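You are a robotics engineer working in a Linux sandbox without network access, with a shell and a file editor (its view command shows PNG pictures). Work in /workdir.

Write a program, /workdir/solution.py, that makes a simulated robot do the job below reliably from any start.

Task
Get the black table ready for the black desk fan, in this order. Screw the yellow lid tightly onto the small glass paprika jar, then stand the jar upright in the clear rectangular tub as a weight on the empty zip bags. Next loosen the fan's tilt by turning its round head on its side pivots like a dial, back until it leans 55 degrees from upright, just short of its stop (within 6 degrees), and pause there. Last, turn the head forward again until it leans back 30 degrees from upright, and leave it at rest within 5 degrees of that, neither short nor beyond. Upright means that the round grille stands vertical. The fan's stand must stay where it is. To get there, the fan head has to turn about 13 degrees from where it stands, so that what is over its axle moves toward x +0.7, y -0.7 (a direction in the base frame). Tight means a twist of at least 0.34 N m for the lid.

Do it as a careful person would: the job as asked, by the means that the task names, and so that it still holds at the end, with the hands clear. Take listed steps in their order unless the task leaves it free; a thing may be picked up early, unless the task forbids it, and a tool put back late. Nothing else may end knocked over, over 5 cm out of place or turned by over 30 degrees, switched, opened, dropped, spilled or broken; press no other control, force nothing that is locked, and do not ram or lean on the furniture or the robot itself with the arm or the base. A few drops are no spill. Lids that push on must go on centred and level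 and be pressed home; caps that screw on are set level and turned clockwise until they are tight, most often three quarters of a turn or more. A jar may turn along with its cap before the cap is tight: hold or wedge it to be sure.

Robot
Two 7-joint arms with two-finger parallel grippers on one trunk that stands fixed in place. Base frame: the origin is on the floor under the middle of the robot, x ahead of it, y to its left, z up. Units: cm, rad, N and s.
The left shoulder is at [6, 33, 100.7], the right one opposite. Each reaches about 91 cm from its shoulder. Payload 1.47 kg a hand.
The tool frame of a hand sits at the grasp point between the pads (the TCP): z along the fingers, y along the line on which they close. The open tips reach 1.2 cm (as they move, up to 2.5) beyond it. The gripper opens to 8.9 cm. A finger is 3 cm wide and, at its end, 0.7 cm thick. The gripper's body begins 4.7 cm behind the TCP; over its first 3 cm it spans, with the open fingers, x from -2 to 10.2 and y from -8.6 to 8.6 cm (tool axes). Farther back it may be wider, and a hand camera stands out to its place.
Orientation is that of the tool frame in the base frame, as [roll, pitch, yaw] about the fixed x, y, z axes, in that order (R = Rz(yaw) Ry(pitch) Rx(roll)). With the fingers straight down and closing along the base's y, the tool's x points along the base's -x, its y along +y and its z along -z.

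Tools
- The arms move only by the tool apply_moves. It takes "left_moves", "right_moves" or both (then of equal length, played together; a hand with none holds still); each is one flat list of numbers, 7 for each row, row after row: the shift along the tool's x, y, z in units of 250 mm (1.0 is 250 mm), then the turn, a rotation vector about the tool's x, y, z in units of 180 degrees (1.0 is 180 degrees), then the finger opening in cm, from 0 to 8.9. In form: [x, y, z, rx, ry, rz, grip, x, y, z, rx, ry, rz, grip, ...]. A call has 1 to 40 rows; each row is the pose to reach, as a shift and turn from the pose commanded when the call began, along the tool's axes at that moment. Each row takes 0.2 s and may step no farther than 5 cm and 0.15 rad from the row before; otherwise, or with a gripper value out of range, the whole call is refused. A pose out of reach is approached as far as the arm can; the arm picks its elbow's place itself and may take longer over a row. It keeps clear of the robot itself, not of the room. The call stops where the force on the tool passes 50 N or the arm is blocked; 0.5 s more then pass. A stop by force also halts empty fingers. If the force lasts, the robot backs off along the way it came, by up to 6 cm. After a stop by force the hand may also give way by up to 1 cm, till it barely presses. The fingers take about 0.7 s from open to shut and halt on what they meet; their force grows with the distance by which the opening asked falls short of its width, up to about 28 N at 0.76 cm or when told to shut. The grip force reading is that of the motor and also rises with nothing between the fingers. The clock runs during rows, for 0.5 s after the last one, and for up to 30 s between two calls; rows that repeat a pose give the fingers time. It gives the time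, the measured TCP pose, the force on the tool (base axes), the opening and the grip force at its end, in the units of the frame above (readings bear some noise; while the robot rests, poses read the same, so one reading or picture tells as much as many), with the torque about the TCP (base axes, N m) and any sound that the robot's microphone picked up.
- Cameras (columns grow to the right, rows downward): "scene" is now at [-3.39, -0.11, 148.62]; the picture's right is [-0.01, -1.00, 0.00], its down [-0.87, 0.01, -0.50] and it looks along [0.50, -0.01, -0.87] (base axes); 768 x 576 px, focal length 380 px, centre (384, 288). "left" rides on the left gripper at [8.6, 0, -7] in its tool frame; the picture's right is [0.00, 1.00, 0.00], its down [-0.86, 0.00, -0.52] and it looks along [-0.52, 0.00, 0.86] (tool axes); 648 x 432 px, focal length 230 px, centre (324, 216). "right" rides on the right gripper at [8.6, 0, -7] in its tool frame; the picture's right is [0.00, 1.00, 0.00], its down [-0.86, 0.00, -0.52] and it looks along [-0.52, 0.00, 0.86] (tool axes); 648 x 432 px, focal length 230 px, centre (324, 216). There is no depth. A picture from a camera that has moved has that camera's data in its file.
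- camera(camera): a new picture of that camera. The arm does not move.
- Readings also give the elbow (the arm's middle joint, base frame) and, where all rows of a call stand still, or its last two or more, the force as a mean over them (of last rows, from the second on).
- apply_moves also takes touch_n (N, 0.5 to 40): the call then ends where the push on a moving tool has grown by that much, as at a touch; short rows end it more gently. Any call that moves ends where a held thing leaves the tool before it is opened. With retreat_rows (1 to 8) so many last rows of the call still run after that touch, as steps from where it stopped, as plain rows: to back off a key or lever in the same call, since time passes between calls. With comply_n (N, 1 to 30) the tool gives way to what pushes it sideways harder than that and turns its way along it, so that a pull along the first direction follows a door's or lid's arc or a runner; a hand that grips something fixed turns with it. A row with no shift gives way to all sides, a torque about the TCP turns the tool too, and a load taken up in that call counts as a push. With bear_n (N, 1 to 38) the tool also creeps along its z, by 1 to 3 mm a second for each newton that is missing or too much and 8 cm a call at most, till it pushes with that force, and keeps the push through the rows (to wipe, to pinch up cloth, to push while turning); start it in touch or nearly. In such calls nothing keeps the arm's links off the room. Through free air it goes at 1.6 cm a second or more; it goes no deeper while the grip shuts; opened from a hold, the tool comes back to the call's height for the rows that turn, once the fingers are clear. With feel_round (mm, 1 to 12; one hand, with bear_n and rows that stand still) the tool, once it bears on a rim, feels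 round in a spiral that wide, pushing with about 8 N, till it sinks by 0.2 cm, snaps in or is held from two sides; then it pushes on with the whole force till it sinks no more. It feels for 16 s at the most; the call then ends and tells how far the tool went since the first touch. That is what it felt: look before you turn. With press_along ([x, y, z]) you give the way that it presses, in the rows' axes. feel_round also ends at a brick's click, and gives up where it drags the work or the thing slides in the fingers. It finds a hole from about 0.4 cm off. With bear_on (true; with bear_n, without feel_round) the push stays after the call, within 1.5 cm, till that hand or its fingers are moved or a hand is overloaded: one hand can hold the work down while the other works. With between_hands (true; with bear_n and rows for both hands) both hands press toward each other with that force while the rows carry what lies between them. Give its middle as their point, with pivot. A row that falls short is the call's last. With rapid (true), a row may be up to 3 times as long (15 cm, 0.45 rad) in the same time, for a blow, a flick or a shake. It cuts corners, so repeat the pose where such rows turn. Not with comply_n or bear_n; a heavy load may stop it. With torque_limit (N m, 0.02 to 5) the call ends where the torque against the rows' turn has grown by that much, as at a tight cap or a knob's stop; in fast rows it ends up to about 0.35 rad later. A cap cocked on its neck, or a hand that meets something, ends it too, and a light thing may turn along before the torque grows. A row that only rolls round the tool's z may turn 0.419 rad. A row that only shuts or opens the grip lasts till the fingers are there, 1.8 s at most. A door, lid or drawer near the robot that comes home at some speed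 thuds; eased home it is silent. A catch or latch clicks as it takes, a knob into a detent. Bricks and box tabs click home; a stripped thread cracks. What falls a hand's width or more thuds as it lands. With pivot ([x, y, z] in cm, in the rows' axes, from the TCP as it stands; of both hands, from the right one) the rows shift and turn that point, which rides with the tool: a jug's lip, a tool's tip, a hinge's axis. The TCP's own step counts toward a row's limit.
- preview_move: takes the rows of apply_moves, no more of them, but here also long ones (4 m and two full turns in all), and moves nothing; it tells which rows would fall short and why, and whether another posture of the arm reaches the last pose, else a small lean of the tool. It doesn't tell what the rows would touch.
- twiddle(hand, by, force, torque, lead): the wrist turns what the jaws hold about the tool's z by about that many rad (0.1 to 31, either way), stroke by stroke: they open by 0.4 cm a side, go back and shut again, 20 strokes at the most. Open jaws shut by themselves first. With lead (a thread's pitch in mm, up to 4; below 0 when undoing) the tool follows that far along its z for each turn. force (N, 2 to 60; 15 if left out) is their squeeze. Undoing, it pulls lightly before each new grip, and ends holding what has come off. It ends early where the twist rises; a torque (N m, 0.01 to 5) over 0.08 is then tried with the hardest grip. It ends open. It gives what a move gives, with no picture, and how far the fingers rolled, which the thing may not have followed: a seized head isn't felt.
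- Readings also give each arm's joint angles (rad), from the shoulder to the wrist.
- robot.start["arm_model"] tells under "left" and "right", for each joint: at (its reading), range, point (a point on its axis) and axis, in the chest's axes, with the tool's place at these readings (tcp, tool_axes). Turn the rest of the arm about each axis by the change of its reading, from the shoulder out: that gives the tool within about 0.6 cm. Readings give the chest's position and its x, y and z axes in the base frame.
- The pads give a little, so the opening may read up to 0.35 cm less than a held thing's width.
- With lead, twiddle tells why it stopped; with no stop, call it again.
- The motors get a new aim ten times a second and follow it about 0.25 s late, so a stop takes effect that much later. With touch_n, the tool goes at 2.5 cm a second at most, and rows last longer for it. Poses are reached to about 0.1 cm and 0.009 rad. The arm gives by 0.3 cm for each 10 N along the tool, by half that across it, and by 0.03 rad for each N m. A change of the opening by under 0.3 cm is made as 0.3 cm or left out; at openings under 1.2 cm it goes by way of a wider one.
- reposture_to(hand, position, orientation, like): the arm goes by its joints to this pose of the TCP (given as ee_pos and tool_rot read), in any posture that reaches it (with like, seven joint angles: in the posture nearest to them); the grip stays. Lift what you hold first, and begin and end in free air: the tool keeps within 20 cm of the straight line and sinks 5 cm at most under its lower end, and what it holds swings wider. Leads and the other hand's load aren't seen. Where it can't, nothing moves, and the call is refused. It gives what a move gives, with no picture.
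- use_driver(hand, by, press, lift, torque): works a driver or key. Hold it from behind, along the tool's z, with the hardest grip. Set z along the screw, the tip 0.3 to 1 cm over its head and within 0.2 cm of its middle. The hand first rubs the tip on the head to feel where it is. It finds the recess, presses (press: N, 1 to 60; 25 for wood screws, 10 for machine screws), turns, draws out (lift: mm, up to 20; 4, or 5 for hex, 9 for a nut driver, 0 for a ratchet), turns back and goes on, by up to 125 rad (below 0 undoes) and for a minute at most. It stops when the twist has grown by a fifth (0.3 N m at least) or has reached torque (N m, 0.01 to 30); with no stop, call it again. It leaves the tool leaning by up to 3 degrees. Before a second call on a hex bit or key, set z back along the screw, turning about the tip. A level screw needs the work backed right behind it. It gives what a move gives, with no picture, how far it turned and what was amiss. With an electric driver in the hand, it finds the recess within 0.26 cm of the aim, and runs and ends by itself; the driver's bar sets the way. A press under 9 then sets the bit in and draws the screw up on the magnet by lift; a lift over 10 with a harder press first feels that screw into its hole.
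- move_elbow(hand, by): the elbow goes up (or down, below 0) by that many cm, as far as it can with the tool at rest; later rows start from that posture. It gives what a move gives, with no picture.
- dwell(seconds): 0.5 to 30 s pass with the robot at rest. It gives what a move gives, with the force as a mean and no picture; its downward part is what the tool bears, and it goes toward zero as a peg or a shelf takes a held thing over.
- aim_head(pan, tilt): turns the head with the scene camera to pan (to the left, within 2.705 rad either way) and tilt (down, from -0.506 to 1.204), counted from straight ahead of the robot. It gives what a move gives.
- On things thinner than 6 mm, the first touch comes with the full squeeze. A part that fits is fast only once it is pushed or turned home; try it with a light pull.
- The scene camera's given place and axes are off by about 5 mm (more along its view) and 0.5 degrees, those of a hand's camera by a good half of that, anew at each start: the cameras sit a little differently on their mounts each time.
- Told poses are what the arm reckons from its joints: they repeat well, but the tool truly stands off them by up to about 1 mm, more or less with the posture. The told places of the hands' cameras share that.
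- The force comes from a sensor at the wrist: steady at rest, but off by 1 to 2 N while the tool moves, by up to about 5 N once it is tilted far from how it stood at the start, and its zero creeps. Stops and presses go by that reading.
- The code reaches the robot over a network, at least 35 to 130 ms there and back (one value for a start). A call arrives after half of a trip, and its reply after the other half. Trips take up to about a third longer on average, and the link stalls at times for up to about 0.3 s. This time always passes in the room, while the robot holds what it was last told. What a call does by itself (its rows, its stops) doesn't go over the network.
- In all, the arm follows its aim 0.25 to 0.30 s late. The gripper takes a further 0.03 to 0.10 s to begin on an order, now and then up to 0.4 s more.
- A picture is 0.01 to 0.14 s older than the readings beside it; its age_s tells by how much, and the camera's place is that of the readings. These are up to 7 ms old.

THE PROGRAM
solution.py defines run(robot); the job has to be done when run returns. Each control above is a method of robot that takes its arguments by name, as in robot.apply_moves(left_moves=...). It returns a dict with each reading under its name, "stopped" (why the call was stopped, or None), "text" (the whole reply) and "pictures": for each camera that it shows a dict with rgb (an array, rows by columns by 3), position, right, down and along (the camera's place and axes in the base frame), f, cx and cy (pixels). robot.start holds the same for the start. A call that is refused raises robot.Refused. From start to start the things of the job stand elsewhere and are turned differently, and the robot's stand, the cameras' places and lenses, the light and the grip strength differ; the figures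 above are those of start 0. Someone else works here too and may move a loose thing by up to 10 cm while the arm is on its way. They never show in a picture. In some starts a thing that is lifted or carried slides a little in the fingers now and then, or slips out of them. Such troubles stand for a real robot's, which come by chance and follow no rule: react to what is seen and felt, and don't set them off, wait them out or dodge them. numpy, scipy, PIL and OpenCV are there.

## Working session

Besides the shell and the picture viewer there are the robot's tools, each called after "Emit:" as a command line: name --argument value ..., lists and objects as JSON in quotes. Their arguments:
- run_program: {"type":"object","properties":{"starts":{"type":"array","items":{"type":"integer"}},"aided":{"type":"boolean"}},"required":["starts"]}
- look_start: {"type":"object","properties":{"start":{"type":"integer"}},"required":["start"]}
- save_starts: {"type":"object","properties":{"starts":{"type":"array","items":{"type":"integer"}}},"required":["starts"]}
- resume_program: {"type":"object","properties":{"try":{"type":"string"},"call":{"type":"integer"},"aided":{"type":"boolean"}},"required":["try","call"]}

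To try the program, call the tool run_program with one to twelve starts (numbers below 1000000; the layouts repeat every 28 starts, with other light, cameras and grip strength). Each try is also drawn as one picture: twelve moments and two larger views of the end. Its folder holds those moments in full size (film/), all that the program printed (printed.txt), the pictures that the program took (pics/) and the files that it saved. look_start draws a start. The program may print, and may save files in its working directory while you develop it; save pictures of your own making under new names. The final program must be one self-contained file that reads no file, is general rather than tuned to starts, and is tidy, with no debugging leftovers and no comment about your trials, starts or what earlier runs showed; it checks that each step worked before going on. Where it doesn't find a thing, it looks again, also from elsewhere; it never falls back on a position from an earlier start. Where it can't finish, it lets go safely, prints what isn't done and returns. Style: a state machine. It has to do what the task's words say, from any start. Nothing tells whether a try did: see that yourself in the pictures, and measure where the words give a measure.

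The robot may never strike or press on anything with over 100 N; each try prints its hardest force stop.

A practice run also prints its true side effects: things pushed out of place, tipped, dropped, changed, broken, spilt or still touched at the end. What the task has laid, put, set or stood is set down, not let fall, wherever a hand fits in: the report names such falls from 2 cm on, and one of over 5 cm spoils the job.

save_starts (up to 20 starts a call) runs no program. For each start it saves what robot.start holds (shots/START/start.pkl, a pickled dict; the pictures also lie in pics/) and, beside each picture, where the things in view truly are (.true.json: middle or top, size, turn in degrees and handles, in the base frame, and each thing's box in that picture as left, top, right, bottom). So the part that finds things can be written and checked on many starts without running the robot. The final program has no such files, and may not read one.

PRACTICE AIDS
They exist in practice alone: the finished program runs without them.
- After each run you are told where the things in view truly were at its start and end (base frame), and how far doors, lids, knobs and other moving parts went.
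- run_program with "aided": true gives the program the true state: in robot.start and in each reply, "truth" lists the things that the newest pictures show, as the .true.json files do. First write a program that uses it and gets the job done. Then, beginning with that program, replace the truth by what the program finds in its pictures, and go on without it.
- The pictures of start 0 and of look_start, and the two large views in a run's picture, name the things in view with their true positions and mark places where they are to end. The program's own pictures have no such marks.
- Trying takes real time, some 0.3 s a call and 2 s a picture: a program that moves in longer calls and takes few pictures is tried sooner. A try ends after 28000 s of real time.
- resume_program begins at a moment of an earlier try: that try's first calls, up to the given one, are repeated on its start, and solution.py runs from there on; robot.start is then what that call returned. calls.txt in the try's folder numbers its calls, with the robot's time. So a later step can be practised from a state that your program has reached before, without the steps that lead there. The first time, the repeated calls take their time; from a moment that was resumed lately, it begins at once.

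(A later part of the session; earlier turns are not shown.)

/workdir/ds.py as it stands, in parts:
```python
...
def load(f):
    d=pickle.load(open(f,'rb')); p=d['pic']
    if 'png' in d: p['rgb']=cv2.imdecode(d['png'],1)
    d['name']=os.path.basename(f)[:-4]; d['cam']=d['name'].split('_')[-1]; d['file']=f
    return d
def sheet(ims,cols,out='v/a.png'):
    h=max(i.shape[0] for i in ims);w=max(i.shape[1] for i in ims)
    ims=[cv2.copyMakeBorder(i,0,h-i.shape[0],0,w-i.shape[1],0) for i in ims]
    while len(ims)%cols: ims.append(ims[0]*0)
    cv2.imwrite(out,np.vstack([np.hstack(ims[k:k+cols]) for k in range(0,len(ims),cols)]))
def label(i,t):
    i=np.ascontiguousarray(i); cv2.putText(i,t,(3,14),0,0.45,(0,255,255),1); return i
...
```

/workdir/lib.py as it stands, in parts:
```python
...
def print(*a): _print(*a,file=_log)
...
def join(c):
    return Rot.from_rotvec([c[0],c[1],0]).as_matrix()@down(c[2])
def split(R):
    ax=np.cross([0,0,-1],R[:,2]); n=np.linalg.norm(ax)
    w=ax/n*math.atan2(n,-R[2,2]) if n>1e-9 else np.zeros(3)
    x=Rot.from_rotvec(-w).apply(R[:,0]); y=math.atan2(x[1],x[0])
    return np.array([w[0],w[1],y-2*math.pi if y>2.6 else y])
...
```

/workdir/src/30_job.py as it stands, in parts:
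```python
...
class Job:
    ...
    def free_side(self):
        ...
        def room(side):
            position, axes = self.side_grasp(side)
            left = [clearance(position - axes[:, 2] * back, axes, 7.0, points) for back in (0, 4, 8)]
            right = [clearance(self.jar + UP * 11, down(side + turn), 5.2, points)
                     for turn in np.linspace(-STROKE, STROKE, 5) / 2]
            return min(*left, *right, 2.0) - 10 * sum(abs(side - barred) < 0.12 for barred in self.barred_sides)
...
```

```bash
cd /workdir && ls runs/033_start203 runs/033_start203/pics | tr '\n' ' ' | cut -c1-1500; echo; sed -n '1,6p;60,72p' runs/033_start203/calls.txt | cut -c1-260; cat runs/033_start203/printed.txt
```

```text
runs/033_start203: calls.txt film film.png pics printed.txt solution.py  runs/033_start203/pics: 000_left.json 000_left.png 000_right.json 000_right.png 000_scene.json 000_scene.png 005_scene.json 005_scene.png 007_right.json 007_right.png 010_right.json 010_right.png 012_right.json 012_right.png 015_right.json 015_right.png 017_right.json 017_right.png 020_right.json 020_right.png 023_right.json 023_right.png 026_right.json 026_right.png 028_right.json 028_right.png 035_right.json 035_right.png 037_right.json 037_right.png 041_right.json 041_right.png 047_right.json 047_right.png 050_right.json 050_right.png 052_right.json 052_right.png 055_right.json 055_right.png 060_right.json 060_right.png 102_scene.json 102_scene.png 104_right.json 104_right.png 106_right.json 106_right.png 116_scene.json 116_scene.png 118_right.json 118_right.png 120_right.json 120_right.png 123_right.json 123_right.png 125_right.json 125_right.png 128_right.json 128_right.png 130_right.json 130_right.png 136_scene.json 136_scene.png 144_right.json 144_right.png 147_scene.json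 147_scene.png 149_right.json 149_right.png 151_right.json 151_right.png 154_right.json 154_right.png 174_right.json 174_right.png 176_right.json 176_right.png 178_right.json 178_right.png 212_right.json 212_right.png 214_right.json 214_right.png 217_right.json 217_right.png 220_scene.json 220_scene.png 

1 3.1 s reposture_to
2 6.3 s reposture_to
3 7.4 s aim_head
4 7.5 s camera
5 10.8 s apply_moves
6 10.8 s camera
60 125.9 s apply_moves
61 128.5 s apply_moves
62 129.5 s apply_moves
63 132.5 s apply_moves
64 133.5 s apply_moves
65 135.9 s apply_moves
66 137.6 s apply_moves
67 138.4 s apply_moves
68 139.1 s apply_moves
69 139.9 s apply_moves
70 140.7 s apply_moves
71 141.5 s apply_moves
72 142.2 s apply_moves
carry_jar: the right hand was stopped: stopped in row 5 (right hand): the held thing left the tool; the commanded pose is now the measured one
All done.
```

```bash
cd /workdir && cat > chk.py <<'EOF'
import sys,glob,json,re,numpy as np,cv2,ds
ends={200:(40.2,16.9),201:(42.3,16.7),202:(39.2,19.9),203:(34.4,15.1),204:(39.8,25.6),205:(33.4,15.1),206:(39.4,20.8),207:(39.2,16.1),208:(39.7,15.3),209:(38.3,20.8),210:(45.4,17.7),211:(38.6,25.6),212:(39.2,25.6)}
ims=[]
for s,e in ends.items():
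    r=glob.glob('runs/*_start%d'%s)[-1]
    C=[l.split() for l in open(r+'/calls.txt')]; t=np.array([float(c[1]) for c in C]); d=np.diff(t,prepend=0); k=[c[3] for c in C]
    # the stretch without pictures in which the lid is screwed on
    cams=[i for i,x in enumerate(k) if x=='camera']; a,b=max(zip(cams,cams[1:]),key=lambda p:(p[1]-p[0])*(t[p[0]]<160))
    print(s,' '.join('%.1f'%x for x in d[a+1:b]))
    P=np.array([*e,78.5]); best=None
    for f in sorted(glob.glob(r+'/pics/*_right.json')):
        j=json.load(open(f)); 
        if np.linalg.norm(np.array(j['position'])-P)<24 and int(f.split('/')[-1][:3])>90: best=f,j
    f,j=best; p={k:np.array(v) for k,v in j.items()}; p['rgb']=cv2.imread(f[:-4]+'png')[...,::-1]
    ims.append(ds.label(ds.cut({'pic':p},P,8,210,gamma=0.9),str(s)))
ds.sheet(ims,7)
EOF
python chk.py && echo ok
```

```text
200 3.0 1.5 2.6 0.8 1.2 2.9 1.4 2.7 0.7 1.6 3.0 1.8 2.6 0.8 1.7 2.5 1.0 2.0 1.7 0.8 0.8 0.8 0.8 0.7 0.8 0.8 1.0 1.0 0.8 1.0 1.0 1.3 1.4 1.9 3.5 2.7
201 3.0 1.5 2.6 1.2 3.0 1.4 2.6 1.7 3.0 1.7 2.6 1.7 2.5 1.2 2.0 1.0 0.8 0.8 0.8 0.8 0.8 0.8 0.8 1.0 1.0 0.8 1.0 1.0 1.3 2.2 5.0 3.4 2.5
202 3.1 1.4 2.6 1.7 3.1 1.4 2.6 1.7 3.0 1.4 2.6 0.8 1.2 2.4 1.0 2.0 1.6 0.8 0.8 0.8 0.8 0.7 1.0 1.0 0.8 1.0 1.0 1.2 1.4 4.2 3.4 2.7
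203 3.0 2.3 2.6 0.8 1.7 3.0 1.8 2.5 0.8 1.5 3.0 1.8 2.6 1.0 3.0 1.0 2.4 1.7 0.8 0.7 0.8 0.8 0.8 0.7 1.0 1.0 0.8 0.9 1.2 1.1 2.2 4.8 3.5 2.6
204 3.1 1.5 2.6 1.7 3.0 1.5 2.7 1.6 3.0 1.5 2.7 1.6 2.6 1.0 2.1 1.3 0.8 0.9 0.8 0.9 0.8 0.9 0.9 0.9 1.1 1.0 0.9 1.0 1.2 1.5 1.4 4.1 3.5 2.7
205 3.2 1.9 2.7 0.9 1.6 3.1 1.5 2.7 0.9 1.3 3.0 1.5 2.7 0.9 1.8 2.7 1.0 2.1 1.3 0.9 0.9 0.8 0.9 0.9 0.9 0.8 0.9 0.9 1.1 1.2 0.9 1.1 1.1 1.2 1.5 4.7 3.5 2.7
206 3.0 1.5 2.5 1.6 3.0 1.4 2.6 0.8 1.7 3.0 1.4 2.6 1.7 2.5 1.0 2.0 1.2 0.8 0.7 0.8 0.8 0.8 0.8 0.8 1.1 1.0 0.8 1.0 1.0 1.3 1.5 4.6 3.6 2.7
207 3.0 3.0 2.6 0.8 1.7 3.0 1.4 2.7 0.8 1.6 3.1 1.9 2.6 0.7 1.2 2.5 1.2 1.9 1.7 0.8 0.8 0.8 0.8 0.8 0.7 0.8 0.8 0.8 0.7 0.8 0.8 1.2 1.0 0.8 0.9 1.2 1.4 2.1 5.0 3.3 2.6
208 3.2 1.5 2.6 0.9 1.1 3.3 1.5 2.7 1.8 3.1 1.5 2.7 1.8 2.6 1.1 2.1 1.1 0.8 0.9 0.9 0.9 0.9 0.8 0.9 1.1 1.1 0.9 1.3 1.1 1.2 2.3 4.9 3.5 2.9
209 3.1 1.5 2.6 1.0 3.0 1.5 2.6 0.8 1.5 3.1 1.4 2.6 1.3 2.5 1.0 2.0 1.2 0.9 0.8 0.8 0.8 0.8 0.9 1.0 1.0 0.9 1.0 1.1 1.3 2.1 4.7 3.5 3.4
210 3.0 1.4 2.7 1.2 3.0 1.4 2.6 0.8 1.5 3.0 1.4 2.6 0.8 1.0 2.5 1.0 2.1 1.5 0.8 0.8 0.8 0.8 0.8 0.8 1.0 1.0 0.8 1.0 1.2 1.2 2.2 4.6 3.4 2.6
211 3.1 1.9 2.7 0.9 1.8 3.0 1.9 2.7 0.9 1.2 3.1 1.7 2.7 0.8 1.3 2.5 1.0 2.1 1.1 0.8 0.9 0.9 0.8 0.9 0.8 1.1 1.1 0.8 1.1 1.0 1.3 1.5 3.2 3.5 2.7
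212 3.1 2.0 2.6 0.8 1.6 3.0 2.0 2.6 0.8 1.2 3.0 2.0 2.6 0.9 1.6 3.0 1.9 2.7 0.8 1.6 2.7 1.0 2.3 1.7 0.8 0.9 0.8 0.8 0.8 0.9 0.8 0.9 0.8 0.8 0.8 0.8 0.9 0.9 0.8 0.8 1.0 1.0 0.9 1.2 1.0 1.6 1.4 4.4 3.4 2.6
ok
```

View /workdir/v/a.png

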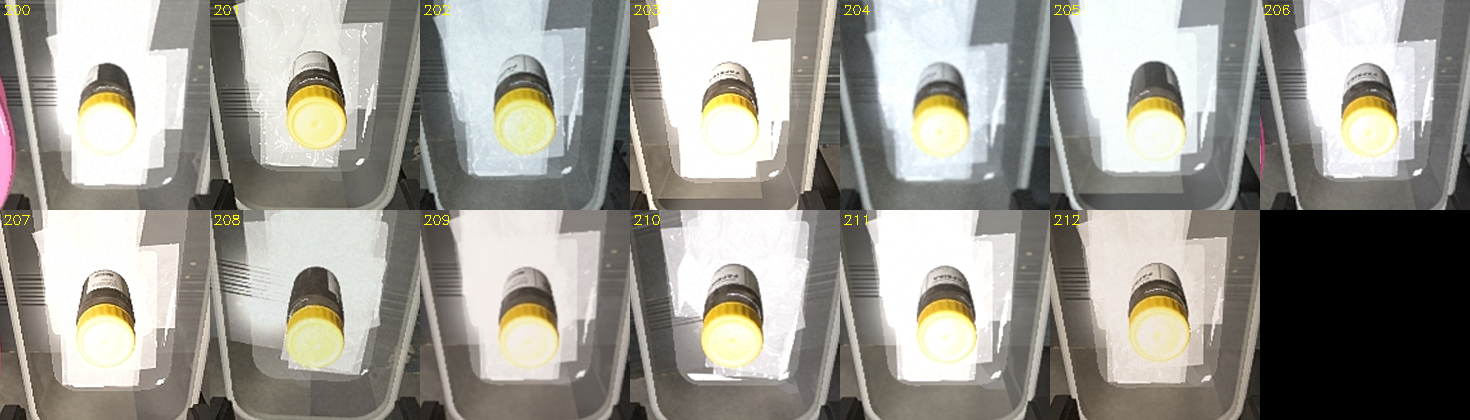

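View /workdir/runs/033_start203/film.png

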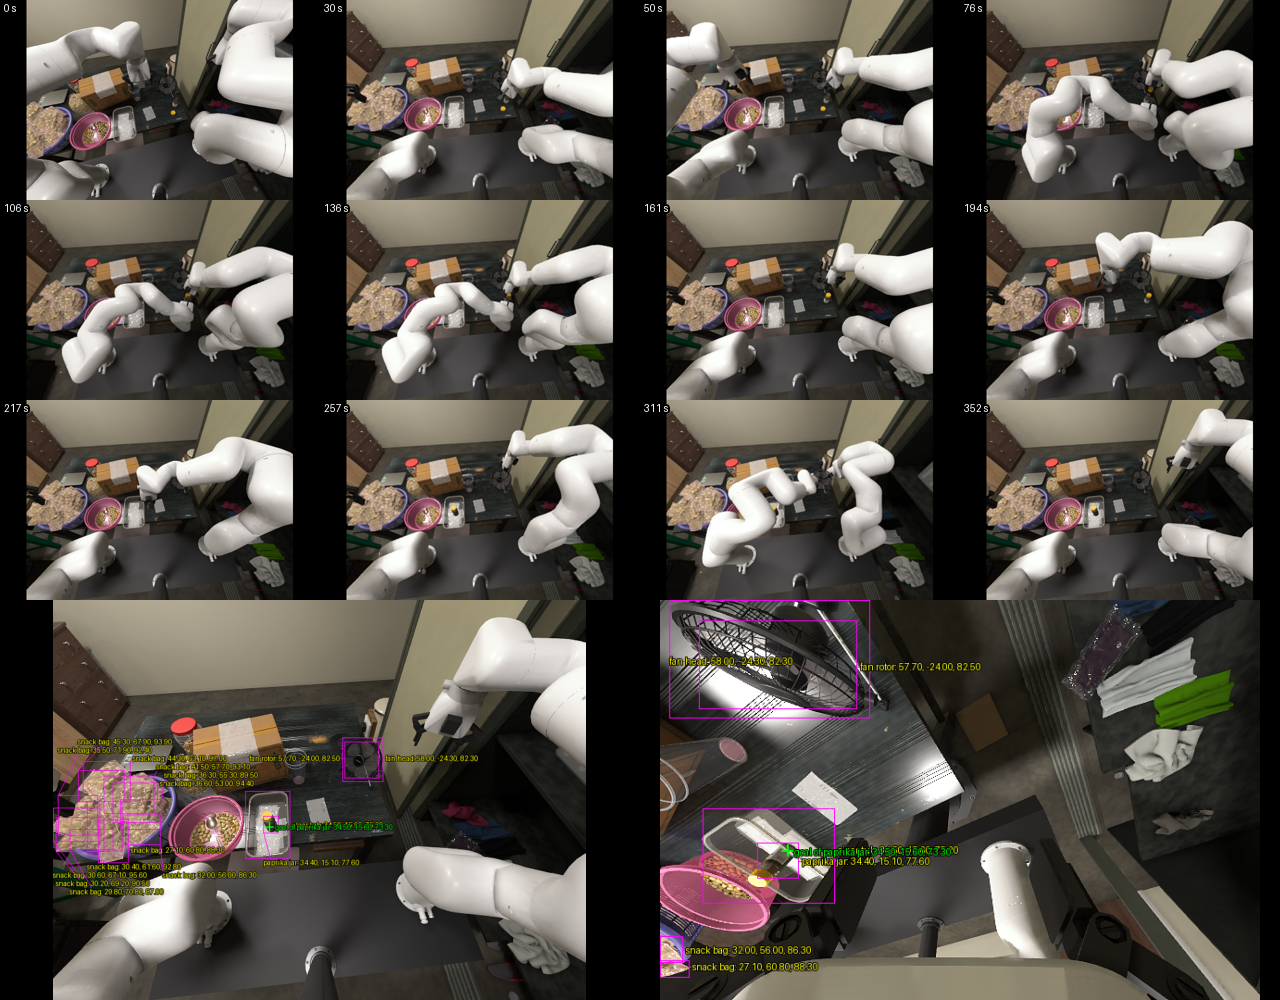

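```bash
cd /workdir && for s in 202 203 206; do echo -n "$s: "; awk '{c=substr($4,1,1); if($4=="aim_head")c="h"; if($4=="camera")c="C"; printf "%s",c}' runs/033_start$s/calls.txt; echo; done; awk '$1>=84 && $1<=96' runs/033_start203/calls.txt | tr '\n' ';'
```

```text
202: rrhCaCaCaCaCaCaCaaCaCaCaamaCaCaaCaapaCaCaCaaCaaCaaaaaaaaaaaaaaaaaaaaaaaaaaaaaaarCaCaCaaaaCaaaaaaCarCaCaCaCaaadaaaaaaaaaaaaaaCaCaCadaaaaaadaaaaaaaaaaaaaaaaaaaaraaCaCaCaaaaaaadaaaaaaaaaaaraaCaCaCarC
203: rrhCaCaCaCaCaCaCaaCaCaCaamaCaCaaCaapaCaCaCaaCaaCaaaaaaaaaaaaaaaaaaaaaaaaaaaaaaaaarCaCaCaaaararCaCaCaCaCaCaCaaaaCaaaaaaCarCaCaCaCaaadaaaaaaaaaaaaaCaCaCadaaaaaadaaaaaaaaaaaaaaaaaaraaCaCaCarC
206: rrhCaCaCaCaCaCaCaaCaCaCaamaCaCaaCaapaCaCaCaaCaaCaaaaaaaaaaaaaaaaaaaaaaaaaaaaaaaaarCaCaCaaaaaaarCaCaCaCaCaCaCaaaaCaaaaaaCarCaCaCaCaaadaaaaaaaaaaaaaaCaCaCadaaaaaadaaaaaaaaaaaaaaaaaaaraaCaCaCarC
84 166.4 s apply_moves;85 166.5 s camera;86 167.8 s apply_moves;87 167.8 s camera;88 171.6 s apply_moves;89 173.3 s apply_moves;90 175.0 s apply_moves;91 176.0 s apply_moves;92 176.8 s reposture_to;93 177.8 s apply_moves;94 181.7 s reposture_to;95 181.7 s camera;96 184.9 s apply_moves;
```

Emit:
run_program --starts '[213,214,215,216,217,218,219,220,221,222,223,224]' --aided false

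```text
start 213: the program ran to its end; ended at 322 s after 171 calls; force stops 0; side effects: none; picture: runs/034_start213/film.png
truly, at the start (base frame, cm): paprika jar middle [56.1, 0.1, 77.0], turned 119.0 degrees; clear tub middle [40.2, 15.6, 75.2], turned -91.0 degrees; fan head middle [62.9, -19.3, 82.2], turned to 42.0 degrees (shut 0.0, open 60.0); lid middle [40.0, -18.0, 72.9], turned -90.0 degrees; fan rotor middle [62.7, -19.1, 82.5], turned to -0.0 degrees (shut 0.0, open 360.0); zip bag middle [39.8, 15.5, 72.6]; zip bag middle [37.1, 15.1, 72.5]; zip bag middle [40.3, 16.8, 72.7]; zip bag middle [45.4, 1.3, 72.1]; clear cup middle [62.7, 8.6, 79.5], turned -90.0 degrees; zip bag middle [35.3, 16.8, 72.6]; zip bag middle [35.2, 16.4, 72.4]; zip bag middle [44.1, 17.0, 72.5]; zip bag middle [44.9, 17.2, 72.4]; box front flap middle [66.2, 30.1, 92.7], turned to -0.0 degrees (shut 0.0, open 170.0); glove pack middle [68.3, 30.2, 92.2], its own corners [[59.0, 34.7, 86.6], [62.0, 22.1, 86.6], [81.7, 26.7, 93.1], [78.8, 39.4, 93.1]], 84% lying open
truly, at the end (base frame, cm): paprika jar middle [39.8, 16.0, 77.6], turned -143.0 degrees; clear tub middle [40.2, 15.6, 75.2], turned -91.0 degrees; fan head middle [62.9, -19.3, 82.3], turned to 27.5 degrees (shut 0.0, open 60.0); snack bag middle [41.7, 58.0, 94.4], turned 88.0 degrees; snack bag middle [35.4, 66.6, 92.8], turned -65.0 degrees; snack bag middle [32.2, 65.8, 88.3], turned 90.0 degrees; snack bag middle [41.3, 60.3, 89.5], turned -34.0 degrees; snack bag middle [37.0, 61.0, 86.3], turned 144.0 degrees; snack bag middle [46.5, 62.7, 93.1], turned -115.0 degrees; snack bag middle [49.3, 68.0, 97.0], turned 47.0 degrees; snack bag middle [37.9, 63.0, 81.0], turned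 40.0 degrees; fan rotor middle [62.6, -19.1, 82.5], turned to -0.0 degrees (shut 0.0, open 360.0); snack bag middle [43.9, 66.5, 84.6], turned -153.0 degrees; snack bag middle [46.6, 58.9, 82.3], turned -120.0 degrees; snack bag middle [50.3, 72.9, 93.9], turned -26.0 degrees; snack bag middle [50.1, 69.3, 89.7], turned -10.0 degrees
truly, parts that move: fan head turns from 0 (shut) to 60 (open) degrees: 42 at the start, 27.5 to 54.8 on the way, 27.5 at the end; fan rotor turns from 0 (shut) to 360 (open) degrees: -0 at the start, -0 to -0 on the way, -0 at the end; box front flap turns from 0 (shut) to 170 (open) degrees: -0 at the start, -0 to -0 on the way, -0 at the end; fan switch slides from 0 (shut) to 14 (open) mm: 0 at the start, 0 to 0 on the way, 0 at the end
All done.

start 214: the program ran to its end; ended at 300 s after 167 calls; force stops 0; side effects: none; picture: runs/034_start214/film.png
truly, at the start (base frame, cm): paprika jar middle [42.5, -16.7, 77.0], turned -44.0 degrees; clear tub middle [39.5, 15.6, 75.2], turned -89.0 degrees; fan head middle [62.9, -24.3, 82.2], turned to 42.0 degrees (shut 0.0, open 60.0); zip bag middle [39.0, 15.5, 72.6]; zip bag middle [36.4, 15.0, 72.5]; zip bag middle [39.5, 16.8, 72.7]; clear cup middle [62.7, 3.6, 79.5], turned -90.0 degrees; zip bag middle [34.5, 16.6, 72.6]; zip bag middle [34.4, 16.2, 72.4]; zip bag middle [45.4, -3.7, 72.1]; zip bag middle [43.3, 17.1, 72.5]; zip bag middle [44.0, 17.4, 72.4]; box front flap middle [66.2, 25.1, 92.7], turned to -0.0 degrees (shut 0.0, open 170.0); glove pack middle [68.3, 25.2, 92.2], its own corners [[59.0, 29.7, 86.6], [62.0, 17.1, 86.6], [81.7, 21.7, 93.1], [78.8, 34.4, 93.1]], 84% lying open; lid middle [40.0, -23.0, 72.9], turned -90.0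 degrees; macaroni puff middle [38.6, 28.6, 73.1], turned 69.0 degrees
truly, at the end (base frame, cm): paprika jar middle [39.1, 16.1, 77.6], turned -36.0 degrees; clear tub middle [39.5, 15.6, 75.2], turned -89.0 degrees; fan head middle [63.1, -24.5, 82.3], turned to 31.0 degrees (shut 0.0, open 60.0); snack bag middle [35.4, 61.6, 92.8], turned -65.0 degrees; snack bag middle [41.7, 53.0, 94.4], turned 88.0 degrees; snack bag middle [32.2, 60.8, 88.3], turned 90.0 degrees; snack bag middle [41.3, 55.3, 89.5], turned -34.0 degrees; snack bag middle [37.0, 56.0, 86.3], turned 144.0 degrees; snack bag middle [46.5, 57.7, 93.1], turned -115.0 degrees; snack bag middle [49.3, 63.0, 97.0], turned 47.0 degrees; fan rotor middle [62.8, -24.2, 82.5], turned to -0.0 degrees (shut 0.0, open 360.0); snack bag middle [37.9, 58.0, 81.0], turned 40.0 degrees; snack bag middle [43.9, 61.5, 84.6], turned -153.0 degrees; snack bag middle [50.3, 67.9, 93.9], turned -26.0 degrees; snack bag middle [50.1, 64.3, 89.7], turned -10.0 degrees; snack bag middle [46.6, 53.9, 82.3], turned -120.0 degrees
truly, parts that move: fan head turns from 0 (shut) to 60 (open) degrees: 42 at the start, 31 to 54.3 on the way, 31 at the end; box front flap turns from 0 (shut) to 170 (open) degrees: -0 at the start, -0 to -0 on the way, -0 at the end; fan rotor turns from 0 (shut) to 360 (open) degrees: -0 at the start, -0 to -0 on the way, -0 at the end; fan switch slides from 0 (shut) to 14 (open) mm: 0 at the start, 0 to 0 on the way, 0 at the end
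All done.

start 215: the program ran to its end; ended at 324 s after 180 calls; force stops 0; side effects: none; picture: runs/034_start215/film.png
truly, at the start (base frame, cm): paprika jar middle [51.2, -22.3, 77.0], turned -167.0 degrees; clear tub middle [44.5, 20.6, 75.2], turned -89.0 degrees; fan head middle [67.9, -19.3, 82.2], turned to 42.0 degrees (shut 0.0, open 60.0); zip bag middle [41.4, 20.0, 72.5]; zip bag middle [44.0, 20.5, 72.6]; zip bag middle [39.5, 21.6, 72.6]; zip bag middle [39.4, 21.2, 72.4]; zip bag middle [44.5, 21.8, 72.7]; zip bag middle [50.4, 1.3, 72.1]; zip bag middle [48.3, 22.1, 72.5]; fan rotor middle [67.7, -19.1, 82.5], turned to -0.0 degrees (shut 0.0, open 360.0); zip bag middle [49.0, 22.4, 72.4]; lid middle [45.0, -18.0, 72.9], turned -90.0 degrees; clear cup middle [67.7, 8.6, 79.5], turned -90.0 degrees; box front flap middle [71.2, 30.1, 92.7], turned to -0.0 degrees (shut 0.0, open 170.0); macaroni puff middle [41.8, 33.9, 73.1], turned -70.0 degrees
truly, at the end (base frame, cm): paprika jar middle [43.3, 20.9, 77.6], turned 47.0 degrees; clear tub middle [44.5, 20.6, 75.2], turned -89.0 degrees; fan head middle [67.9, -19.3, 82.3], turned to 29.6 degrees (shut 0.0, open 60.0); snack bag middle [40.4, 66.6, 92.8], turned -65.0 degrees; snack bag middle [46.7, 58.0, 94.4], turned 88.0 degrees; snack bag middle [40.6, 72.1, 95.6], turned -20.0 degrees; snack bag middle [37.2, 65.8, 88.3], turned 90.0 degrees; snack bag middle [46.3, 60.3, 89.5], turned -34.0 degrees; snack bag middle [42.0, 61.0, 86.3], turned 144.0 degrees; snack bag middle [51.5, 62.7, 93.1], turned -115.0 degrees; snack bag middle [40.2, 74.2, 90.5], turned -82.0 degrees; snack bag middle [54.3, 68.0, 97.0], turned 47.0 degrees; snack bag middle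 [39.8, 75.8, 87.0], turned -14.0 degrees; snack bag middle [42.9, 63.0, 81.0], turned 40.0 degrees; snack bag middle [45.5, 76.9, 92.4], turned 40.0 degrees; fan rotor middle [67.7, -19.0, 82.5], turned to 0.0 degrees (shut 0.0, open 360.0)
truly, parts that move: fan head turns from 0 (shut) to 60 (open) degrees: 42 at the start, 29.6 to 54.8 on the way, 29.6 at the end; fan rotor turns from 0 (shut) to 360 (open) degrees: -0 at the start, -0 to -0 on the way, 0 at the end; box front flap turns from 0 (shut) to 170 (open) degrees: -0 at the start, -0 to -0 on the way, -0 at the end; fan switch slides from 0 (shut) to 14 (open) mm: 0 at the start, 0 to 0 on the way, 0 at the end
All done.

start 216: the program ran to its end; ended at 324 s after 171 calls; force stops 0; side effects: none; picture: runs/034_start216/film.png
truly, at the start (base frame, cm): paprika jar middle [32.1, -19.4, 77.0], turned -109.0 degrees; clear tub middle [35.8, 21.5, 75.2], turned -104.0 degrees; fan head middle [57.9, -14.3, 82.2], turned to 42.0 degrees (shut 0.0, open 60.0); clear cup middle [57.7, 13.6, 79.5], turned -90.0 degrees; fan rotor middle [57.7, -14.1, 82.5], turned to -0.0 degrees (shut 0.0, open 360.0); zip bag middle [40.4, 6.3, 72.1]; lid middle [35.0, -13.0, 72.9], turned -90.0 degrees; box front flap middle [61.2, 35.1, 92.7], turned to -0.0 degrees (shut 0.0, open 170.0); zip bag middle [39.9, 22.0, 72.5]; zip bag middle [40.7, 22.0, 72.4]; desk fan middle [60.7, -17.1, 77.7], turned -136.0 degrees; glove pack middle [63.3, 35.2, 92.2], its own corners [[54.0, 39.7, 86.6], [57.0, 27.1, 86.6], [76.7, 31.7, 93.1], [73.8, 44.4, 93.1]], 84% lying open; zip bag middle [35.4, 21.5, 72.6]; zip bag middle [36.2, 22.6, 72.7]; fan switch middle [67.5, -18.1, 74.7], slid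 to 0.0 (shut 0.0, open 1.4); zip bag middle [32.7, 21.7, 72.5]
truly, at the end (base frame, cm): paprika jar middle [35.1, 21.6, 77.6], turned -113.0 degrees; clear tub middle [35.8, 21.5, 75.2], turned -104.0 degrees; fan head middle [57.9, -14.3, 82.3], turned to 30.0 degrees (shut 0.0, open 60.0); snack bag middle [36.7, 63.0, 94.4], turned 88.0 degrees; snack bag middle [36.3, 65.3, 89.5], turned -34.0 degrees; snack bag middle [41.5, 67.7, 93.1], turned -115.0 degrees; snack bag middle [32.0, 66.0, 86.3], turned 144.0 degrees; snack bag middle [41.6, 63.9, 82.3], turned -120.0 degrees; snack bag middle [32.9, 68.0, 81.0], turned 40.0 degrees; fan rotor middle [57.6, -14.0, 82.5], turned to -0.0 degrees (shut 0.0, open 360.0); pink bowl middle [33.8, 47.0, 76.4], turned -90.0 degrees; snack bag middle [45.1, 74.3, 89.7], turned -10.0 degrees; macaroni puff middle [27.3, 51.4, 73.2], turned -11.0 degrees; macaroni puff middle [27.3, 49.9, 73.1], turned 83.0 degrees; macaroni puff middle [27.0, 48.4, 73.1], turned -79.0 degrees; macaroni puff middle [28.9, 50.9, 73.2], turned 49.0 degrees
truly, parts that move: fan head turns from 0 (shut) to 60 (open) degrees: 42 at the start, 30 to 55 on the way, 30 at the end; fan rotor turns from 0 (shut) to 360 (open) degrees: -0 at the start, -0 to -0 on the way, -0 at the end; box front flap turns from 0 (shut) to 170 (open) degrees: -0 at the start, -0 to -0 on the way, -0 at the end; fan switch slides from 0 (shut) to 14 (open) mm: 0 at the start, 0 to 0 on the way, 0 at the end
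All done.

start 217: the program ran to its end; ended at 300 s after 169 calls; force stops 0; side effects: none; picture: runs/034_start217/film.png
truly, at the start (base frame, cm): paprika jar middle [36.5, -19.2, 77.0], turned -144.0 degrees; clear tub middle [34.5, 25.6, 75.2], turned -89.0 degrees; fan head middle [57.9, -14.3, 82.2], turned to 42.0 degrees (shut 0.0, open 60.0); clear cup middle [57.7, 13.6, 79.5], turned -90.0 degrees; zip bag middle [40.4, 6.3, 72.1]; fan rotor middle [57.7, -14.1, 82.5], turned to -0.0 degrees (shut 0.0, open 360.0); lid middle [35.0, -13.0, 72.9], turned -90.0 degrees; zip bag middle [34.0, 25.5, 72.6]; box front flap middle [61.2, 35.1, 92.7], turned to -0.0 degrees (shut 0.0, open 170.0); zip bag middle [31.4, 25.0, 72.5]; zip bag middle [38.3, 27.1, 72.5]; zip bag middle [34.5, 26.8, 72.7]; zip bag middle [39.0, 27.4, 72.4]; glove pack middle [63.3, 35.2, 92.2], its own corners [[54.0, 39.7, 86.6], [57.0, 27.1, 86.6], [76.7, 31.7, 93.1], [73.8, 44.4, 93.1]], 84% lying open; zip bag middle [29.4, 26.2, 72.4]; zip bag middle [29.5, 26.6, 72.6]
truly, at the end (base frame, cm): paprika jar middle [33.2, 26.4, 77.6], turned -133.0 degrees; clear tub middle [34.5, 25.6, 75.2], turned -89.0 degrees; fan head middle [58.0, -14.4, 82.3], turned to 30.4 degrees (shut 0.0, open 60.0); snack bag middle [36.7, 63.0, 94.4], turned 88.0 degrees; snack bag middle [30.4, 71.6, 92.8], turned -65.0 degrees; snack bag middle [36.3, 65.3, 89.5], turned -34.0 degrees; snack bag middle [41.5, 67.7, 93.1], turned -115.0 degrees; snack bag middle [27.2, 70.8, 88.3], turned 90.0 degrees; snack bag middle [32.0, 66.0, 86.3], turned 144.0 degrees; snack bag middle [44.3, 73.0, 97.0], turned 47.0 degrees; snack bag middle [41.6, 63.9, 82.3],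 turned -120.0 degrees; snack bag middle [32.9, 68.0, 81.0], turned 40.0 degrees; fan rotor middle [57.7, -14.1, 82.5], turned to -0.1 degrees (shut 0.0, open 360.0); snack bag middle [38.9, 71.5, 84.6], turned -153.0 degrees; pink bowl middle [33.8, 47.0, 76.4], turned -90.0 degrees; snack bag middle [45.1, 74.3, 89.7], turned -10.0 degrees
truly, parts that move: fan head turns from 0 (shut) to 60 (open) degrees: 42 at the start, 30.4 to 54.3 on the way, 30.4 at the end; fan rotor turns from 0 (shut) to 360 (open) degrees: -0 at the start, -0.1 to -0 on the way, -0.1 at the end; box front flap turns from 0 (shut) to 170 (open) degrees: -0 at the start, -0 to -0 on the way, -0 at the end; fan switch slides from 0 (shut) to 14 (open) mm: 0 at the start, 0 to 0 on the way, 0 at the end
All done.

start 218: the program ran to its end; ended at 303 s after 169 calls; force stops 0; side effects: none; picture: runs/034_start218/film.png
truly, at the start (base frame, cm): paprika jar middle [48.7, -17.0, 77.0], turned -100.0 degrees; clear tub middle [39.5, 20.6, 75.2], turned -89.0 degrees; fan head middle [62.9, -19.3, 82.2], turned to 42.0 degrees (shut 0.0, open 60.0); clear cup middle [62.7, 8.6, 79.5], turned -90.0 degrees; zip bag middle [45.4, 1.3, 72.1]; fan rotor middle [62.7, -19.1, 82.5], turned to -0.0 degrees (shut 0.0, open 360.0); box front flap middle [66.2, 30.1, 92.7], turned to -0.0 degrees (shut 0.0, open 170.0); zip bag middle [39.0, 20.5, 72.6]; glove pack middle [68.3, 30.2, 92.2], its own corners [[59.0, 34.7, 86.6], [62.0, 22.1, 86.6], [81.7, 26.7, 93.1], [78.8, 39.4, 93.1]], 84% lying open; zip bag middle [43.3, 22.1, 72.5]; zip bag middle [44.0, 22.4, 72.4]; zip bag middle [39.5, 21.8, 72.7]; zip bag middle [36.4, 20.0, 72.5]; lid middle [40.0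, -18.0, 72.9], turned -90.0 degrees; zip bag middle [34.4, 21.2, 72.4]; zip bag middle [34.5, 21.6, 72.6]
truly, at the end (base frame, cm): paprika jar middle [40.2, 20.8, 77.6], turned 132.0 degrees; clear tub middle [39.5, 20.6, 75.2], turned -89.0 degrees; fan head middle [63.1, -19.4, 82.3], turned to 28.9 degrees (shut 0.0, open 60.0); snack bag middle [41.7, 58.0, 94.4], turned 88.0 degrees; snack bag middle [35.4, 66.6, 92.8], turned -65.0 degrees; snack bag middle [32.2, 65.8, 88.3], turned 90.0 degrees; snack bag middle [41.3, 60.3, 89.5], turned -34.0 degrees; snack bag middle [37.0, 61.0, 86.3], turned 144.0 degrees; snack bag middle [46.5, 62.7, 93.1], turned -115.0 degrees; snack bag middle [49.3, 68.0, 97.0], turned 47.0 degrees; snack bag middle [37.9, 63.0, 81.0], turned 40.0 degrees; fan rotor middle [62.8, -19.1, 82.5], turned to 0.0 degrees (shut 0.0, open 360.0); snack bag middle [43.9, 66.5, 84.6], turned -153.0 degrees; snack bag middle [46.6, 58.9, 82.3], turned -120.0 degrees; snack bag middle [50.3, 72.9, 93.9], turned -26.0 degrees; snack bag middle [50.1, 69.3, 89.7], turned -10.0 degrees
truly, parts that move: fan head turns from 0 (shut) to 60 (open) degrees: 42 at the start, 28.9 to 56.1 on the way, 28.9 at the end; fan rotor turns from 0 (shut) to 360 (open) degrees: -0 at the start, -0 to -0 on the way, 0 at the end; box front flap turns from 0 (shut) to 170 (open) degrees: -0 at the start, -0 to -0 on the way, -0 at the end; fan switch slides from 0 (shut) to 14 (open) mm: 0 at the start, 0 to 0 on the way, 0 at the end
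All done.

start 219: the program ran to its end; ended at 325 s after 171 calls; force stops 0; side effects: none; picture: runs/034_start219/film.png
truly, at the start (base frame, cm): paprika jar middle [42.0, -24.9, 77.0], turned 72.0 degrees; clear tub middle [44.5, 20.6, 75.2], turned -89.0 degrees; fan head middle [67.9, -19.3, 82.2], turned to 42.0 degrees (shut 0.0, open 60.0); lid middle [45.0, -18.0, 72.9], turned -90.0 degrees; zip bag middle [50.4, 1.3, 72.1]; clear cup middle [67.7, 8.6, 79.5], turned -90.0 degrees; fan rotor middle [67.7, -19.1, 82.5], turned to -0.0 degrees (shut 0.0, open 360.0); zip bag middle [44.0, 20.5, 72.6]; zip bag middle [41.4, 20.0, 72.5]; zip bag middle [44.5, 21.8, 72.7]; zip bag middle [48.3, 22.1, 72.5]; box front flap middle [71.2, 30.1, 92.7], turned to -0.0 degrees (shut 0.0, open 170.0); zip bag middle [39.4, 21.2, 72.4]; zip bag middle [49.0, 22.4, 72.4]; zip bag middle [39.5, 21.6, 72.6]; glove pack middle [73.3, 30.2, 92.2], its own corners [[64.0, 34.7, 86.6], [67.0, 22.1, 86.6], [86.7, 26.7, 93.1], [83.8, 39.4, 93.1]], 84% lying open
truly, at the end (base frame, cm): paprika jar middle [44.8, 21.7, 77.6], turned 96.0 degrees; clear tub middle [44.5, 20.6, 75.2], turned -89.0 degrees; fan head middle [68.0, -19.3, 82.3], turned to 31.2 degrees (shut 0.0, open 60.0); snack bag middle [40.4, 66.6, 92.8], turned -65.0 degrees; snack bag middle [46.7, 58.0, 94.4], turned 88.0 degrees; snack bag middle [40.6, 72.1, 95.6], turned -20.0 degrees; snack bag middle [37.2, 65.8, 88.3], turned 90.0 degrees; snack bag middle [46.3, 60.3, 89.5], turned -34.0 degrees; snack bag middle [42.0, 61.0, 86.3], turned 144.0 degrees; snack bag middle [51.5, 62.7, 93.1], turned -115.0 degrees; snack bag middle [40.2, 74.2, 90.5], turned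 -82.0 degrees; snack bag middle [54.3, 68.0, 97.0], turned 47.0 degrees; snack bag middle [39.8, 75.8, 87.0], turned -14.0 degrees; snack bag middle [42.9, 63.0, 81.0], turned 40.0 degrees; snack bag middle [45.5, 76.9, 92.4], turned 40.0 degrees; fan rotor middle [67.7, -19.1, 82.5], turned to 0.0 degrees (shut 0.0, open 360.0)
truly, parts that move: fan head turns from 0 (shut) to 60 (open) degrees: 42 at the start, 31.2 to 55.3 on the way, 31.2 at the end; fan rotor turns from 0 (shut) to 360 (open) degrees: -0 at the start, -0 to -0 on the way, 0 at the end; box front flap turns from 0 (shut) to 170 (open) degrees: -0 at the start, -0 to -0 on the way, -0 at the end; fan switch slides from 0 (shut) to 14 (open) mm: 0 at the start, 0 to 0 on the way, 0 at the end
All done.

start 220: the program ran to its end; ended at 297 s after 173 calls; force stops 0; side effects: none; picture: runs/034_start220/film.png
truly, at the start (base frame, cm): paprika jar middle [40.6, -10.8, 77.0], turned 175.0 degrees; clear tub middle [45.8, 10.7, 75.2], turned -74.0 degrees; fan head middle [67.9, -24.3, 82.2], turned to 42.0 degrees (shut 0.0, open 60.0); lid middle [45.0, -23.0, 72.9], turned -90.0 degrees; fan rotor middle [67.7, -24.1, 82.5], turned to -0.0 degrees (shut 0.0, open 360.0); zip bag middle [43.1, 9.3, 72.5]; zip bag middle [40.8, 10.4, 72.6]; zip bag middle [40.8, 10.0, 72.4]; zip bag middle [45.4, 10.5, 72.6]; zip bag middle [45.6, 11.9, 72.7]; zip bag middle [50.4, -3.7, 72.1]; zip bag middle [49.1, 13.1, 72.5]; clear cup middle [67.7, 3.6, 79.5], turned -90.0 degrees
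truly, at the end (base frame, cm): paprika jar middle [45.3, 9.4, 77.6], turned -173.0 degrees; clear tub middle [45.8, 10.7, 75.2], turned -74.0 degrees; fan head middle [68.0, -24.3, 82.3], turned to 29.8 degrees (shut 0.0, open 60.0); snack bag middle [40.4, 61.6, 92.8], turned -65.0 degrees; snack bag middle [40.6, 67.1, 95.6], turned -20.0 degrees; snack bag middle [46.7, 53.0, 94.4], turned 88.0 degrees; snack bag middle [37.2, 60.8, 88.3], turned 90.0 degrees; snack bag middle [46.3, 55.3, 89.5], turned -34.0 degrees; snack bag middle [42.0, 56.0, 86.3], turned 144.0 degrees; snack bag middle [40.2, 69.2, 90.5], turned -82.0 degrees; snack bag middle [51.5, 57.7, 93.1], turned -115.0 degrees; snack bag middle [39.8, 70.8, 87.0], turned -14.0 degrees; snack bag middle [54.3, 63.0, 97.0], turned 47.0 degrees; snack bag middle [45.5, 71.9, 92.4], turned 40.0 degrees; snack bag middle [42.9, 58.0, 81.0], turned 40.0 degrees; fan rotor middle [67.7, -24.1, 82.5], turned to -0.0 degrees (shut 0.0, open 360.0)
truly, parts that move: fan head turns from 0 (shut) to 60 (open) degrees: 42 at the start, 29.8 to 55.6 on the way, 29.8 at the end; fan rotor turns from 0 (shut) to 360 (open) degrees: -0 at the start, -0 to -0 on the way, -0 at the end; box front flap turns from 0 (shut) to 170 (open) degrees: -0 at the start, -0 to -0 on the way, -0 at the end; fan switch slides from 0 (shut) to 14 (open) mm: 0 at the start, 0 to 0 on the way, 0 at the end
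All done.

start 221: the program ran to its end; ended at 362 s after 198 calls; force stops 0; side effects: none; picture: runs/034_start221/film.png
truly, at the start (base frame, cm): paprika jar middle [47.3, -16.3, 77.0], turned 4.0 degrees; clear tub middle [44.5, 15.6, 75.2], turned -89.0 degrees; fan head middle [67.9, -24.3, 82.2], turned to 42.0 degrees (shut 0.0, open 60.0); lid middle [45.0, -23.0, 72.9], turned -90.0 degrees; fan rotor middle [67.7, -24.1, 82.5], turned to -0.0 degrees (shut 0.0, open 360.0); zip bag middle [41.4, 15.0, 72.5]; zip bag middle [39.5, 16.6, 72.6]; zip bag middle [39.4, 16.2, 72.4]; desk fan middle [70.7, -27.1, 77.7], turned -136.0 degrees; zip bag middle [44.0, 15.5, 72.6]
truly, at the end (base frame, cm): paprika jar middle [44.1, 15.3, 77.6], turned 16.0 degrees; clear tub middle [44.5, 15.6, 75.2], turned -89.0 degrees; fan head middle [68.0, -24.4, 82.3], turned to 30.9 degrees (shut 0.0, open 60.0); snack bag middle [40.4, 61.6, 92.8], turned -65.0 degrees; snack bag middle [40.6, 67.1, 95.6], turned -20.0 degrees; snack bag middle [46.6, 53.0, 94.4], turned 88.0 degrees; snack bag middle [37.1, 60.8, 88.3], turned 90.0 degrees; snack bag middle [46.3, 55.3, 89.5], turned -34.0 degrees; snack bag middle [42.0, 56.0, 86.3], turned 144.0 degrees; snack bag middle [40.2, 69.2, 90.5], turned -82.0 degrees; snack bag middle [51.5, 57.7, 93.1], turned -115.0 degrees; snack bag middle [39.8, 70.8, 87.0], turned -14.0 degrees; snack bag middle [54.3, 63.1, 97.0], turned 47.0 degrees; snack bag middle [45.5, 71.9, 92.4], turned 40.0 degrees; snack bag middle [42.9, 58.0, 81.0], turned 40.0 degrees; fan rotor middle [67.7, -24.1, 82.5], turned to 0.0 degrees (shut 0.0, open 360.0)
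truly, parts that move: fan head turns from 0 (shut) to 60 (open) degrees: 42 at the start, 30.9 to 53.9 on the way, 30.9 at the end; fan rotor turns from 0 (shut) to 360 (open) degrees: -0 at the start, -0 to -0 on the way, 0 at the end; box front flap turns from 0 (shut) to 170 (open) degrees: -0 at the start, -0 to -0 on the way, -0 at the end; fan switch slides from 0 (shut) to 14 (open) mm: 0 at the start, 0 to 0 on the way, 0 at the end
All done.

start 222: the program ran to its end; ended at 304 s after 167 calls; force stops 0; side effects: none; picture: runs/034_start222/film.png
truly, at the start (base frame, cm): paprika jar middle [34.4, -24.6, 77.0], turned -93.0 degrees; clear tub middle [42.0, 18.0, 75.2], turned -83.0 degrees; fan head middle [62.9, -19.3, 82.2], turned to 42.0 degrees (shut 0.0, open 60.0); fan rotor middle [62.7, -19.1, 82.5], turned to -0.0 degrees (shut 0.0, open 360.0); lid middle [40.0, -18.0, 72.9], turned -90.0 degrees; clear cup middle [62.7, 8.6, 79.5], turned -90.0 degrees; zip bag middle [45.4, 1.3, 72.1]; box front flap middle [66.2, 30.1, 92.7], turned to -0.0 degrees (shut 0.0, open 170.0); glove pack middle [68.3, 30.3, 92.2], its own corners [[59.0, 34.7, 86.6], [61.9, 22.1, 86.6], [81.7, 26.7, 93.1], [78.7, 39.4, 93.1]], 84% lying open; desk fan middle [65.7, -22.1, 77.7], turned -136.0 degrees; zip bag middle [41.6, 17.9, 72.6]; zip bag middle [39.0, 17.1, 72.5]; zip bag middle [41.9, 19.2, 72.7]; zip bag middle [45.6, 19.9, 72.5]; zip bag middle [46.4, 20.2, 72.4]; zip bag middle [37.0, 18.1, 72.4]
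truly, at the end (base frame, cm): paprika jar middle [42.3, 18.5, 77.6], turned -69.0 degrees; clear tub middle [42.0, 18.0, 75.2], turned -83.0 degrees; fan head middle [62.9, -19.4, 82.3], turned to 27.9 degrees (shut 0.0, open 60.0); snack bag middle [41.6, 58.0, 94.4], turned 88.0 degrees; snack bag middle [41.3, 60.3, 89.5], turned -34.0 degrees; snack bag middle [37.0, 61.0, 86.3], turned 144.0 degrees; snack bag middle [46.5, 62.7, 93.1], turned -115.0 degrees; snack bag middle [37.9, 63.0, 81.0], turned 40.0 degrees; fan rotor middle [62.7, -19.1, 82.5], turned to -0.0 degrees (shut 0.0, open 360.0); snack bag middle [46.6, 58.9, 82.3], turned -120.0 degrees; snack bag middle [50.0, 69.3, 89.7], turned -10.0 degrees; macaroni puff middle [32.3, 46.4, 73.2], turned -11.0 degrees; macaroni puff middle [32.9, 47.8, 73.1], turned -103.0 degrees; pink bowl middle [38.8, 42.0, 76.4], turned -90.0 degrees; macaroni puff middle [32.3, 44.9, 73.1], turned 83.0 degrees; snack bag middle [38.6, 63.7, 77.1], turned -130.0 degrees
truly, parts that move: fan head turns from 0 (shut) to 60 (open) degrees: 42 at the start, 27.9 to 54.9 on the way, 27.9 at the end; fan rotor turns from 0 (shut) to 360 (open) degrees: -0 at the start, -0 to -0 on the way, -0 at the end; box front flap turns from 0 (shut) to 170 (open) degrees: -0 at the start, -0 to -0 on the way, -0 at the end; fan switch slides from 0 (shut) to 14 (open) mm: 0 at the start, 0 to 0 on the way, -0 at the end
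All done.

start 223: the program ran to its end; ended at 305 s after 170 calls; force stops 0; side effects: none; picture: runs/034_start223/film.png
truly, at the start (base frame, cm): paprika jar middle [43.1, -11.4, 77.0], turned 3.0 degrees; clear tub middle [34.5, 20.6, 75.2], turned -89.0 degrees; fan head middle [57.9, -19.3, 82.2], turned to 42.0 degrees (shut 0.0, open 60.0); fan rotor middle [57.7, -19.1, 82.5], turned to -0.0 degrees (shut 0.0, open 360.0); clear cup middle [57.7, 8.6, 79.5], turned -90.0 degrees; lid middle [35.0, -18.0, 72.9], turned -90.0 degrees; box front flap middle [61.2, 30.1, 92.7], turned to -0.0 degrees (shut 0.0, open 170.0); desk fan middle [60.7, -22.1, 77.7], turned -136.0 degrees; glove pack middle [63.3, 30.2, 92.2], its own corners [[54.0, 34.7, 86.6], [57.0, 22.1, 86.6], [76.7, 26.7, 93.1], [73.8, 39.4, 93.1]], 84% lying open; zip bag middle [40.4, 1.3, 72.1]; box back flap middle [70.7, 32.3, 92.7], turned to -0.0 degrees (shut 0.0, open 170.0); zip bag middle [38.3, 22.1, 72.5]; zip bag middle [34.0, 20.5, 72.6]; zip bag middle [39.0, 22.4, 72.4]; zip bag middle [34.5, 21.8, 72.7]
truly, at the end (base frame, cm): paprika jar middle [35.3, 20.8, 77.6], turned -22.0 degrees; clear tub middle [34.5, 20.6, 75.2], turned -89.0 degrees; fan head middle [58.0, -19.4, 82.3], turned to 29.9 degrees (shut 0.0, open 60.0); snack bag middle [36.7, 58.0, 94.4], turned 88.0 degrees; snack bag middle [30.4, 66.6, 92.8], turned -65.0 degrees; snack bag middle [36.3, 60.3, 89.5], turned -34.0 degrees; snack bag middle [41.5, 62.7, 93.1], turned -115.0 degrees; snack bag middle [27.2, 65.8, 88.3], turned 90.0 degrees; snack bag middle [32.0, 61.0, 86.3], turned 144.0 degrees; snack bag middle [44.3, 68.0, 97.0], turned 47.0 degrees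; fan rotor middle [57.7, -19.1, 82.5], turned to -0.0 degrees (shut 0.0, open 360.0); snack bag middle [32.9, 63.0, 81.0], turned 40.0 degrees; snack bag middle [38.9, 66.5, 84.6], turned -153.0 degrees; snack bag middle [41.6, 58.9, 82.3], turned -120.0 degrees; snack bag middle [45.3, 72.9, 93.9], turned -26.0 degrees; snack bag middle [45.1, 69.3, 89.7], turned -10.0 degrees
truly, parts that move: fan head turns from 0 (shut) to 60 (open) degrees: 42 at the start, 29.9 to 54.5 on the way, 29.9 at the end; fan rotor turns from 0 (shut) to 360 (open) degrees: -0 at the start, -0 to -0 on the way, -0 at the end; box front flap turns from 0 (shut) to 170 (open) degrees: -0 at the start, -0 to -0 on the way, -0 at the end; box back flap turns from 0 (shut) to 170 (open) degrees: -0 at the start, -0 to -0 on the way, -0 at the end; fan switch slides from 0 (shut) to 14 (open) mm: 0 at the start, 0 to 0 on the way, 0 at the end
All done.

start 224: the program ran to its end; ended at 334 s after 173 calls; force stops 0; side effects: none; picture: runs/034_start224/film.png
truly, at the start (base frame, cm): paprika jar middle [44.4, -13.2, 77.0], turned -164.0 degrees; clear tub middle [41.1, 11.7, 75.2], turned 106.0 degrees; fan head middle [62.9, -24.3, 82.2], turned to 42.0 degrees (shut 0.0, open 60.0); lid middle [40.0, -23.0, 72.9], turned -90.0 degrees; zip bag middle [37.1, 8.8, 72.4]; zip bag middle [37.8, 9.3, 72.5]; fan rotor middle [62.7, -24.1, 82.5], turned to -0.0 degrees (shut 0.0, open 360.0); zip bag middle [41.4, 10.5, 72.7]; zip bag middle [41.5, 11.9, 72.6]; zip bag middle [43.9, 13.0, 72.5]; zip bag middle [45.4, -3.7, 72.1]
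truly, at the end (base frame, cm): paprika jar middle [40.9, 10.5, 77.6], turned -142.0 degrees; clear tub middle [41.1, 11.7, 75.2], turned 106.0 degrees; fan head middle [63.0, -24.4, 82.3], turned to 31.2 degrees (shut 0.0, open 60.0); snack bag middle [35.4, 61.6, 92.8], turned -65.0 degrees; snack bag middle [41.7, 53.0, 94.4], turned 88.0 degrees; snack bag middle [35.6, 67.1, 95.6], turned -20.0 degrees; snack bag middle [32.2, 60.8, 88.3], turned 90.0 degrees; snack bag middle [41.3, 55.3, 89.5], turned -34.0 degrees; snack bag middle [37.0, 56.0, 86.3], turned 144.0 degrees; snack bag middle [46.5, 57.7, 93.1], turned -115.0 degrees; snack bag middle [35.2, 69.2, 90.5], turned -82.0 degrees; snack bag middle [49.3, 63.0, 97.0], turned 47.0 degrees; snack bag middle [40.5, 71.9, 92.4], turned 40.0 degrees; snack bag middle [34.8, 70.8, 87.0], turned -14.0 degrees; fan rotor middle [62.7, -24.2, 82.5], turned to -0.0 degrees (shut 0.0, open 360.0); snack bag middle [37.9, 58.0, 81.0], turned 40.0 degrees
truly, parts that move: fan head turns from 0 (shut) to 60 (open) degrees: 42 at the start, 31.2 to 55.5 on the way, 31.2 at the end; fan rotor turns from 0 (shut) to 360 (open) degrees: -0 at the start, -0 to -0 on the way, -0 at the end; box front flap turns from 0 (shut) to 170 (open) degrees: -0 at the start, -0 to -0 on the way, -0 at the end; fan switch slides from 0 (shut) to 14 (open) mm: 0 at the start, 0 to 0 on the way, 0 at the end
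All done.
```

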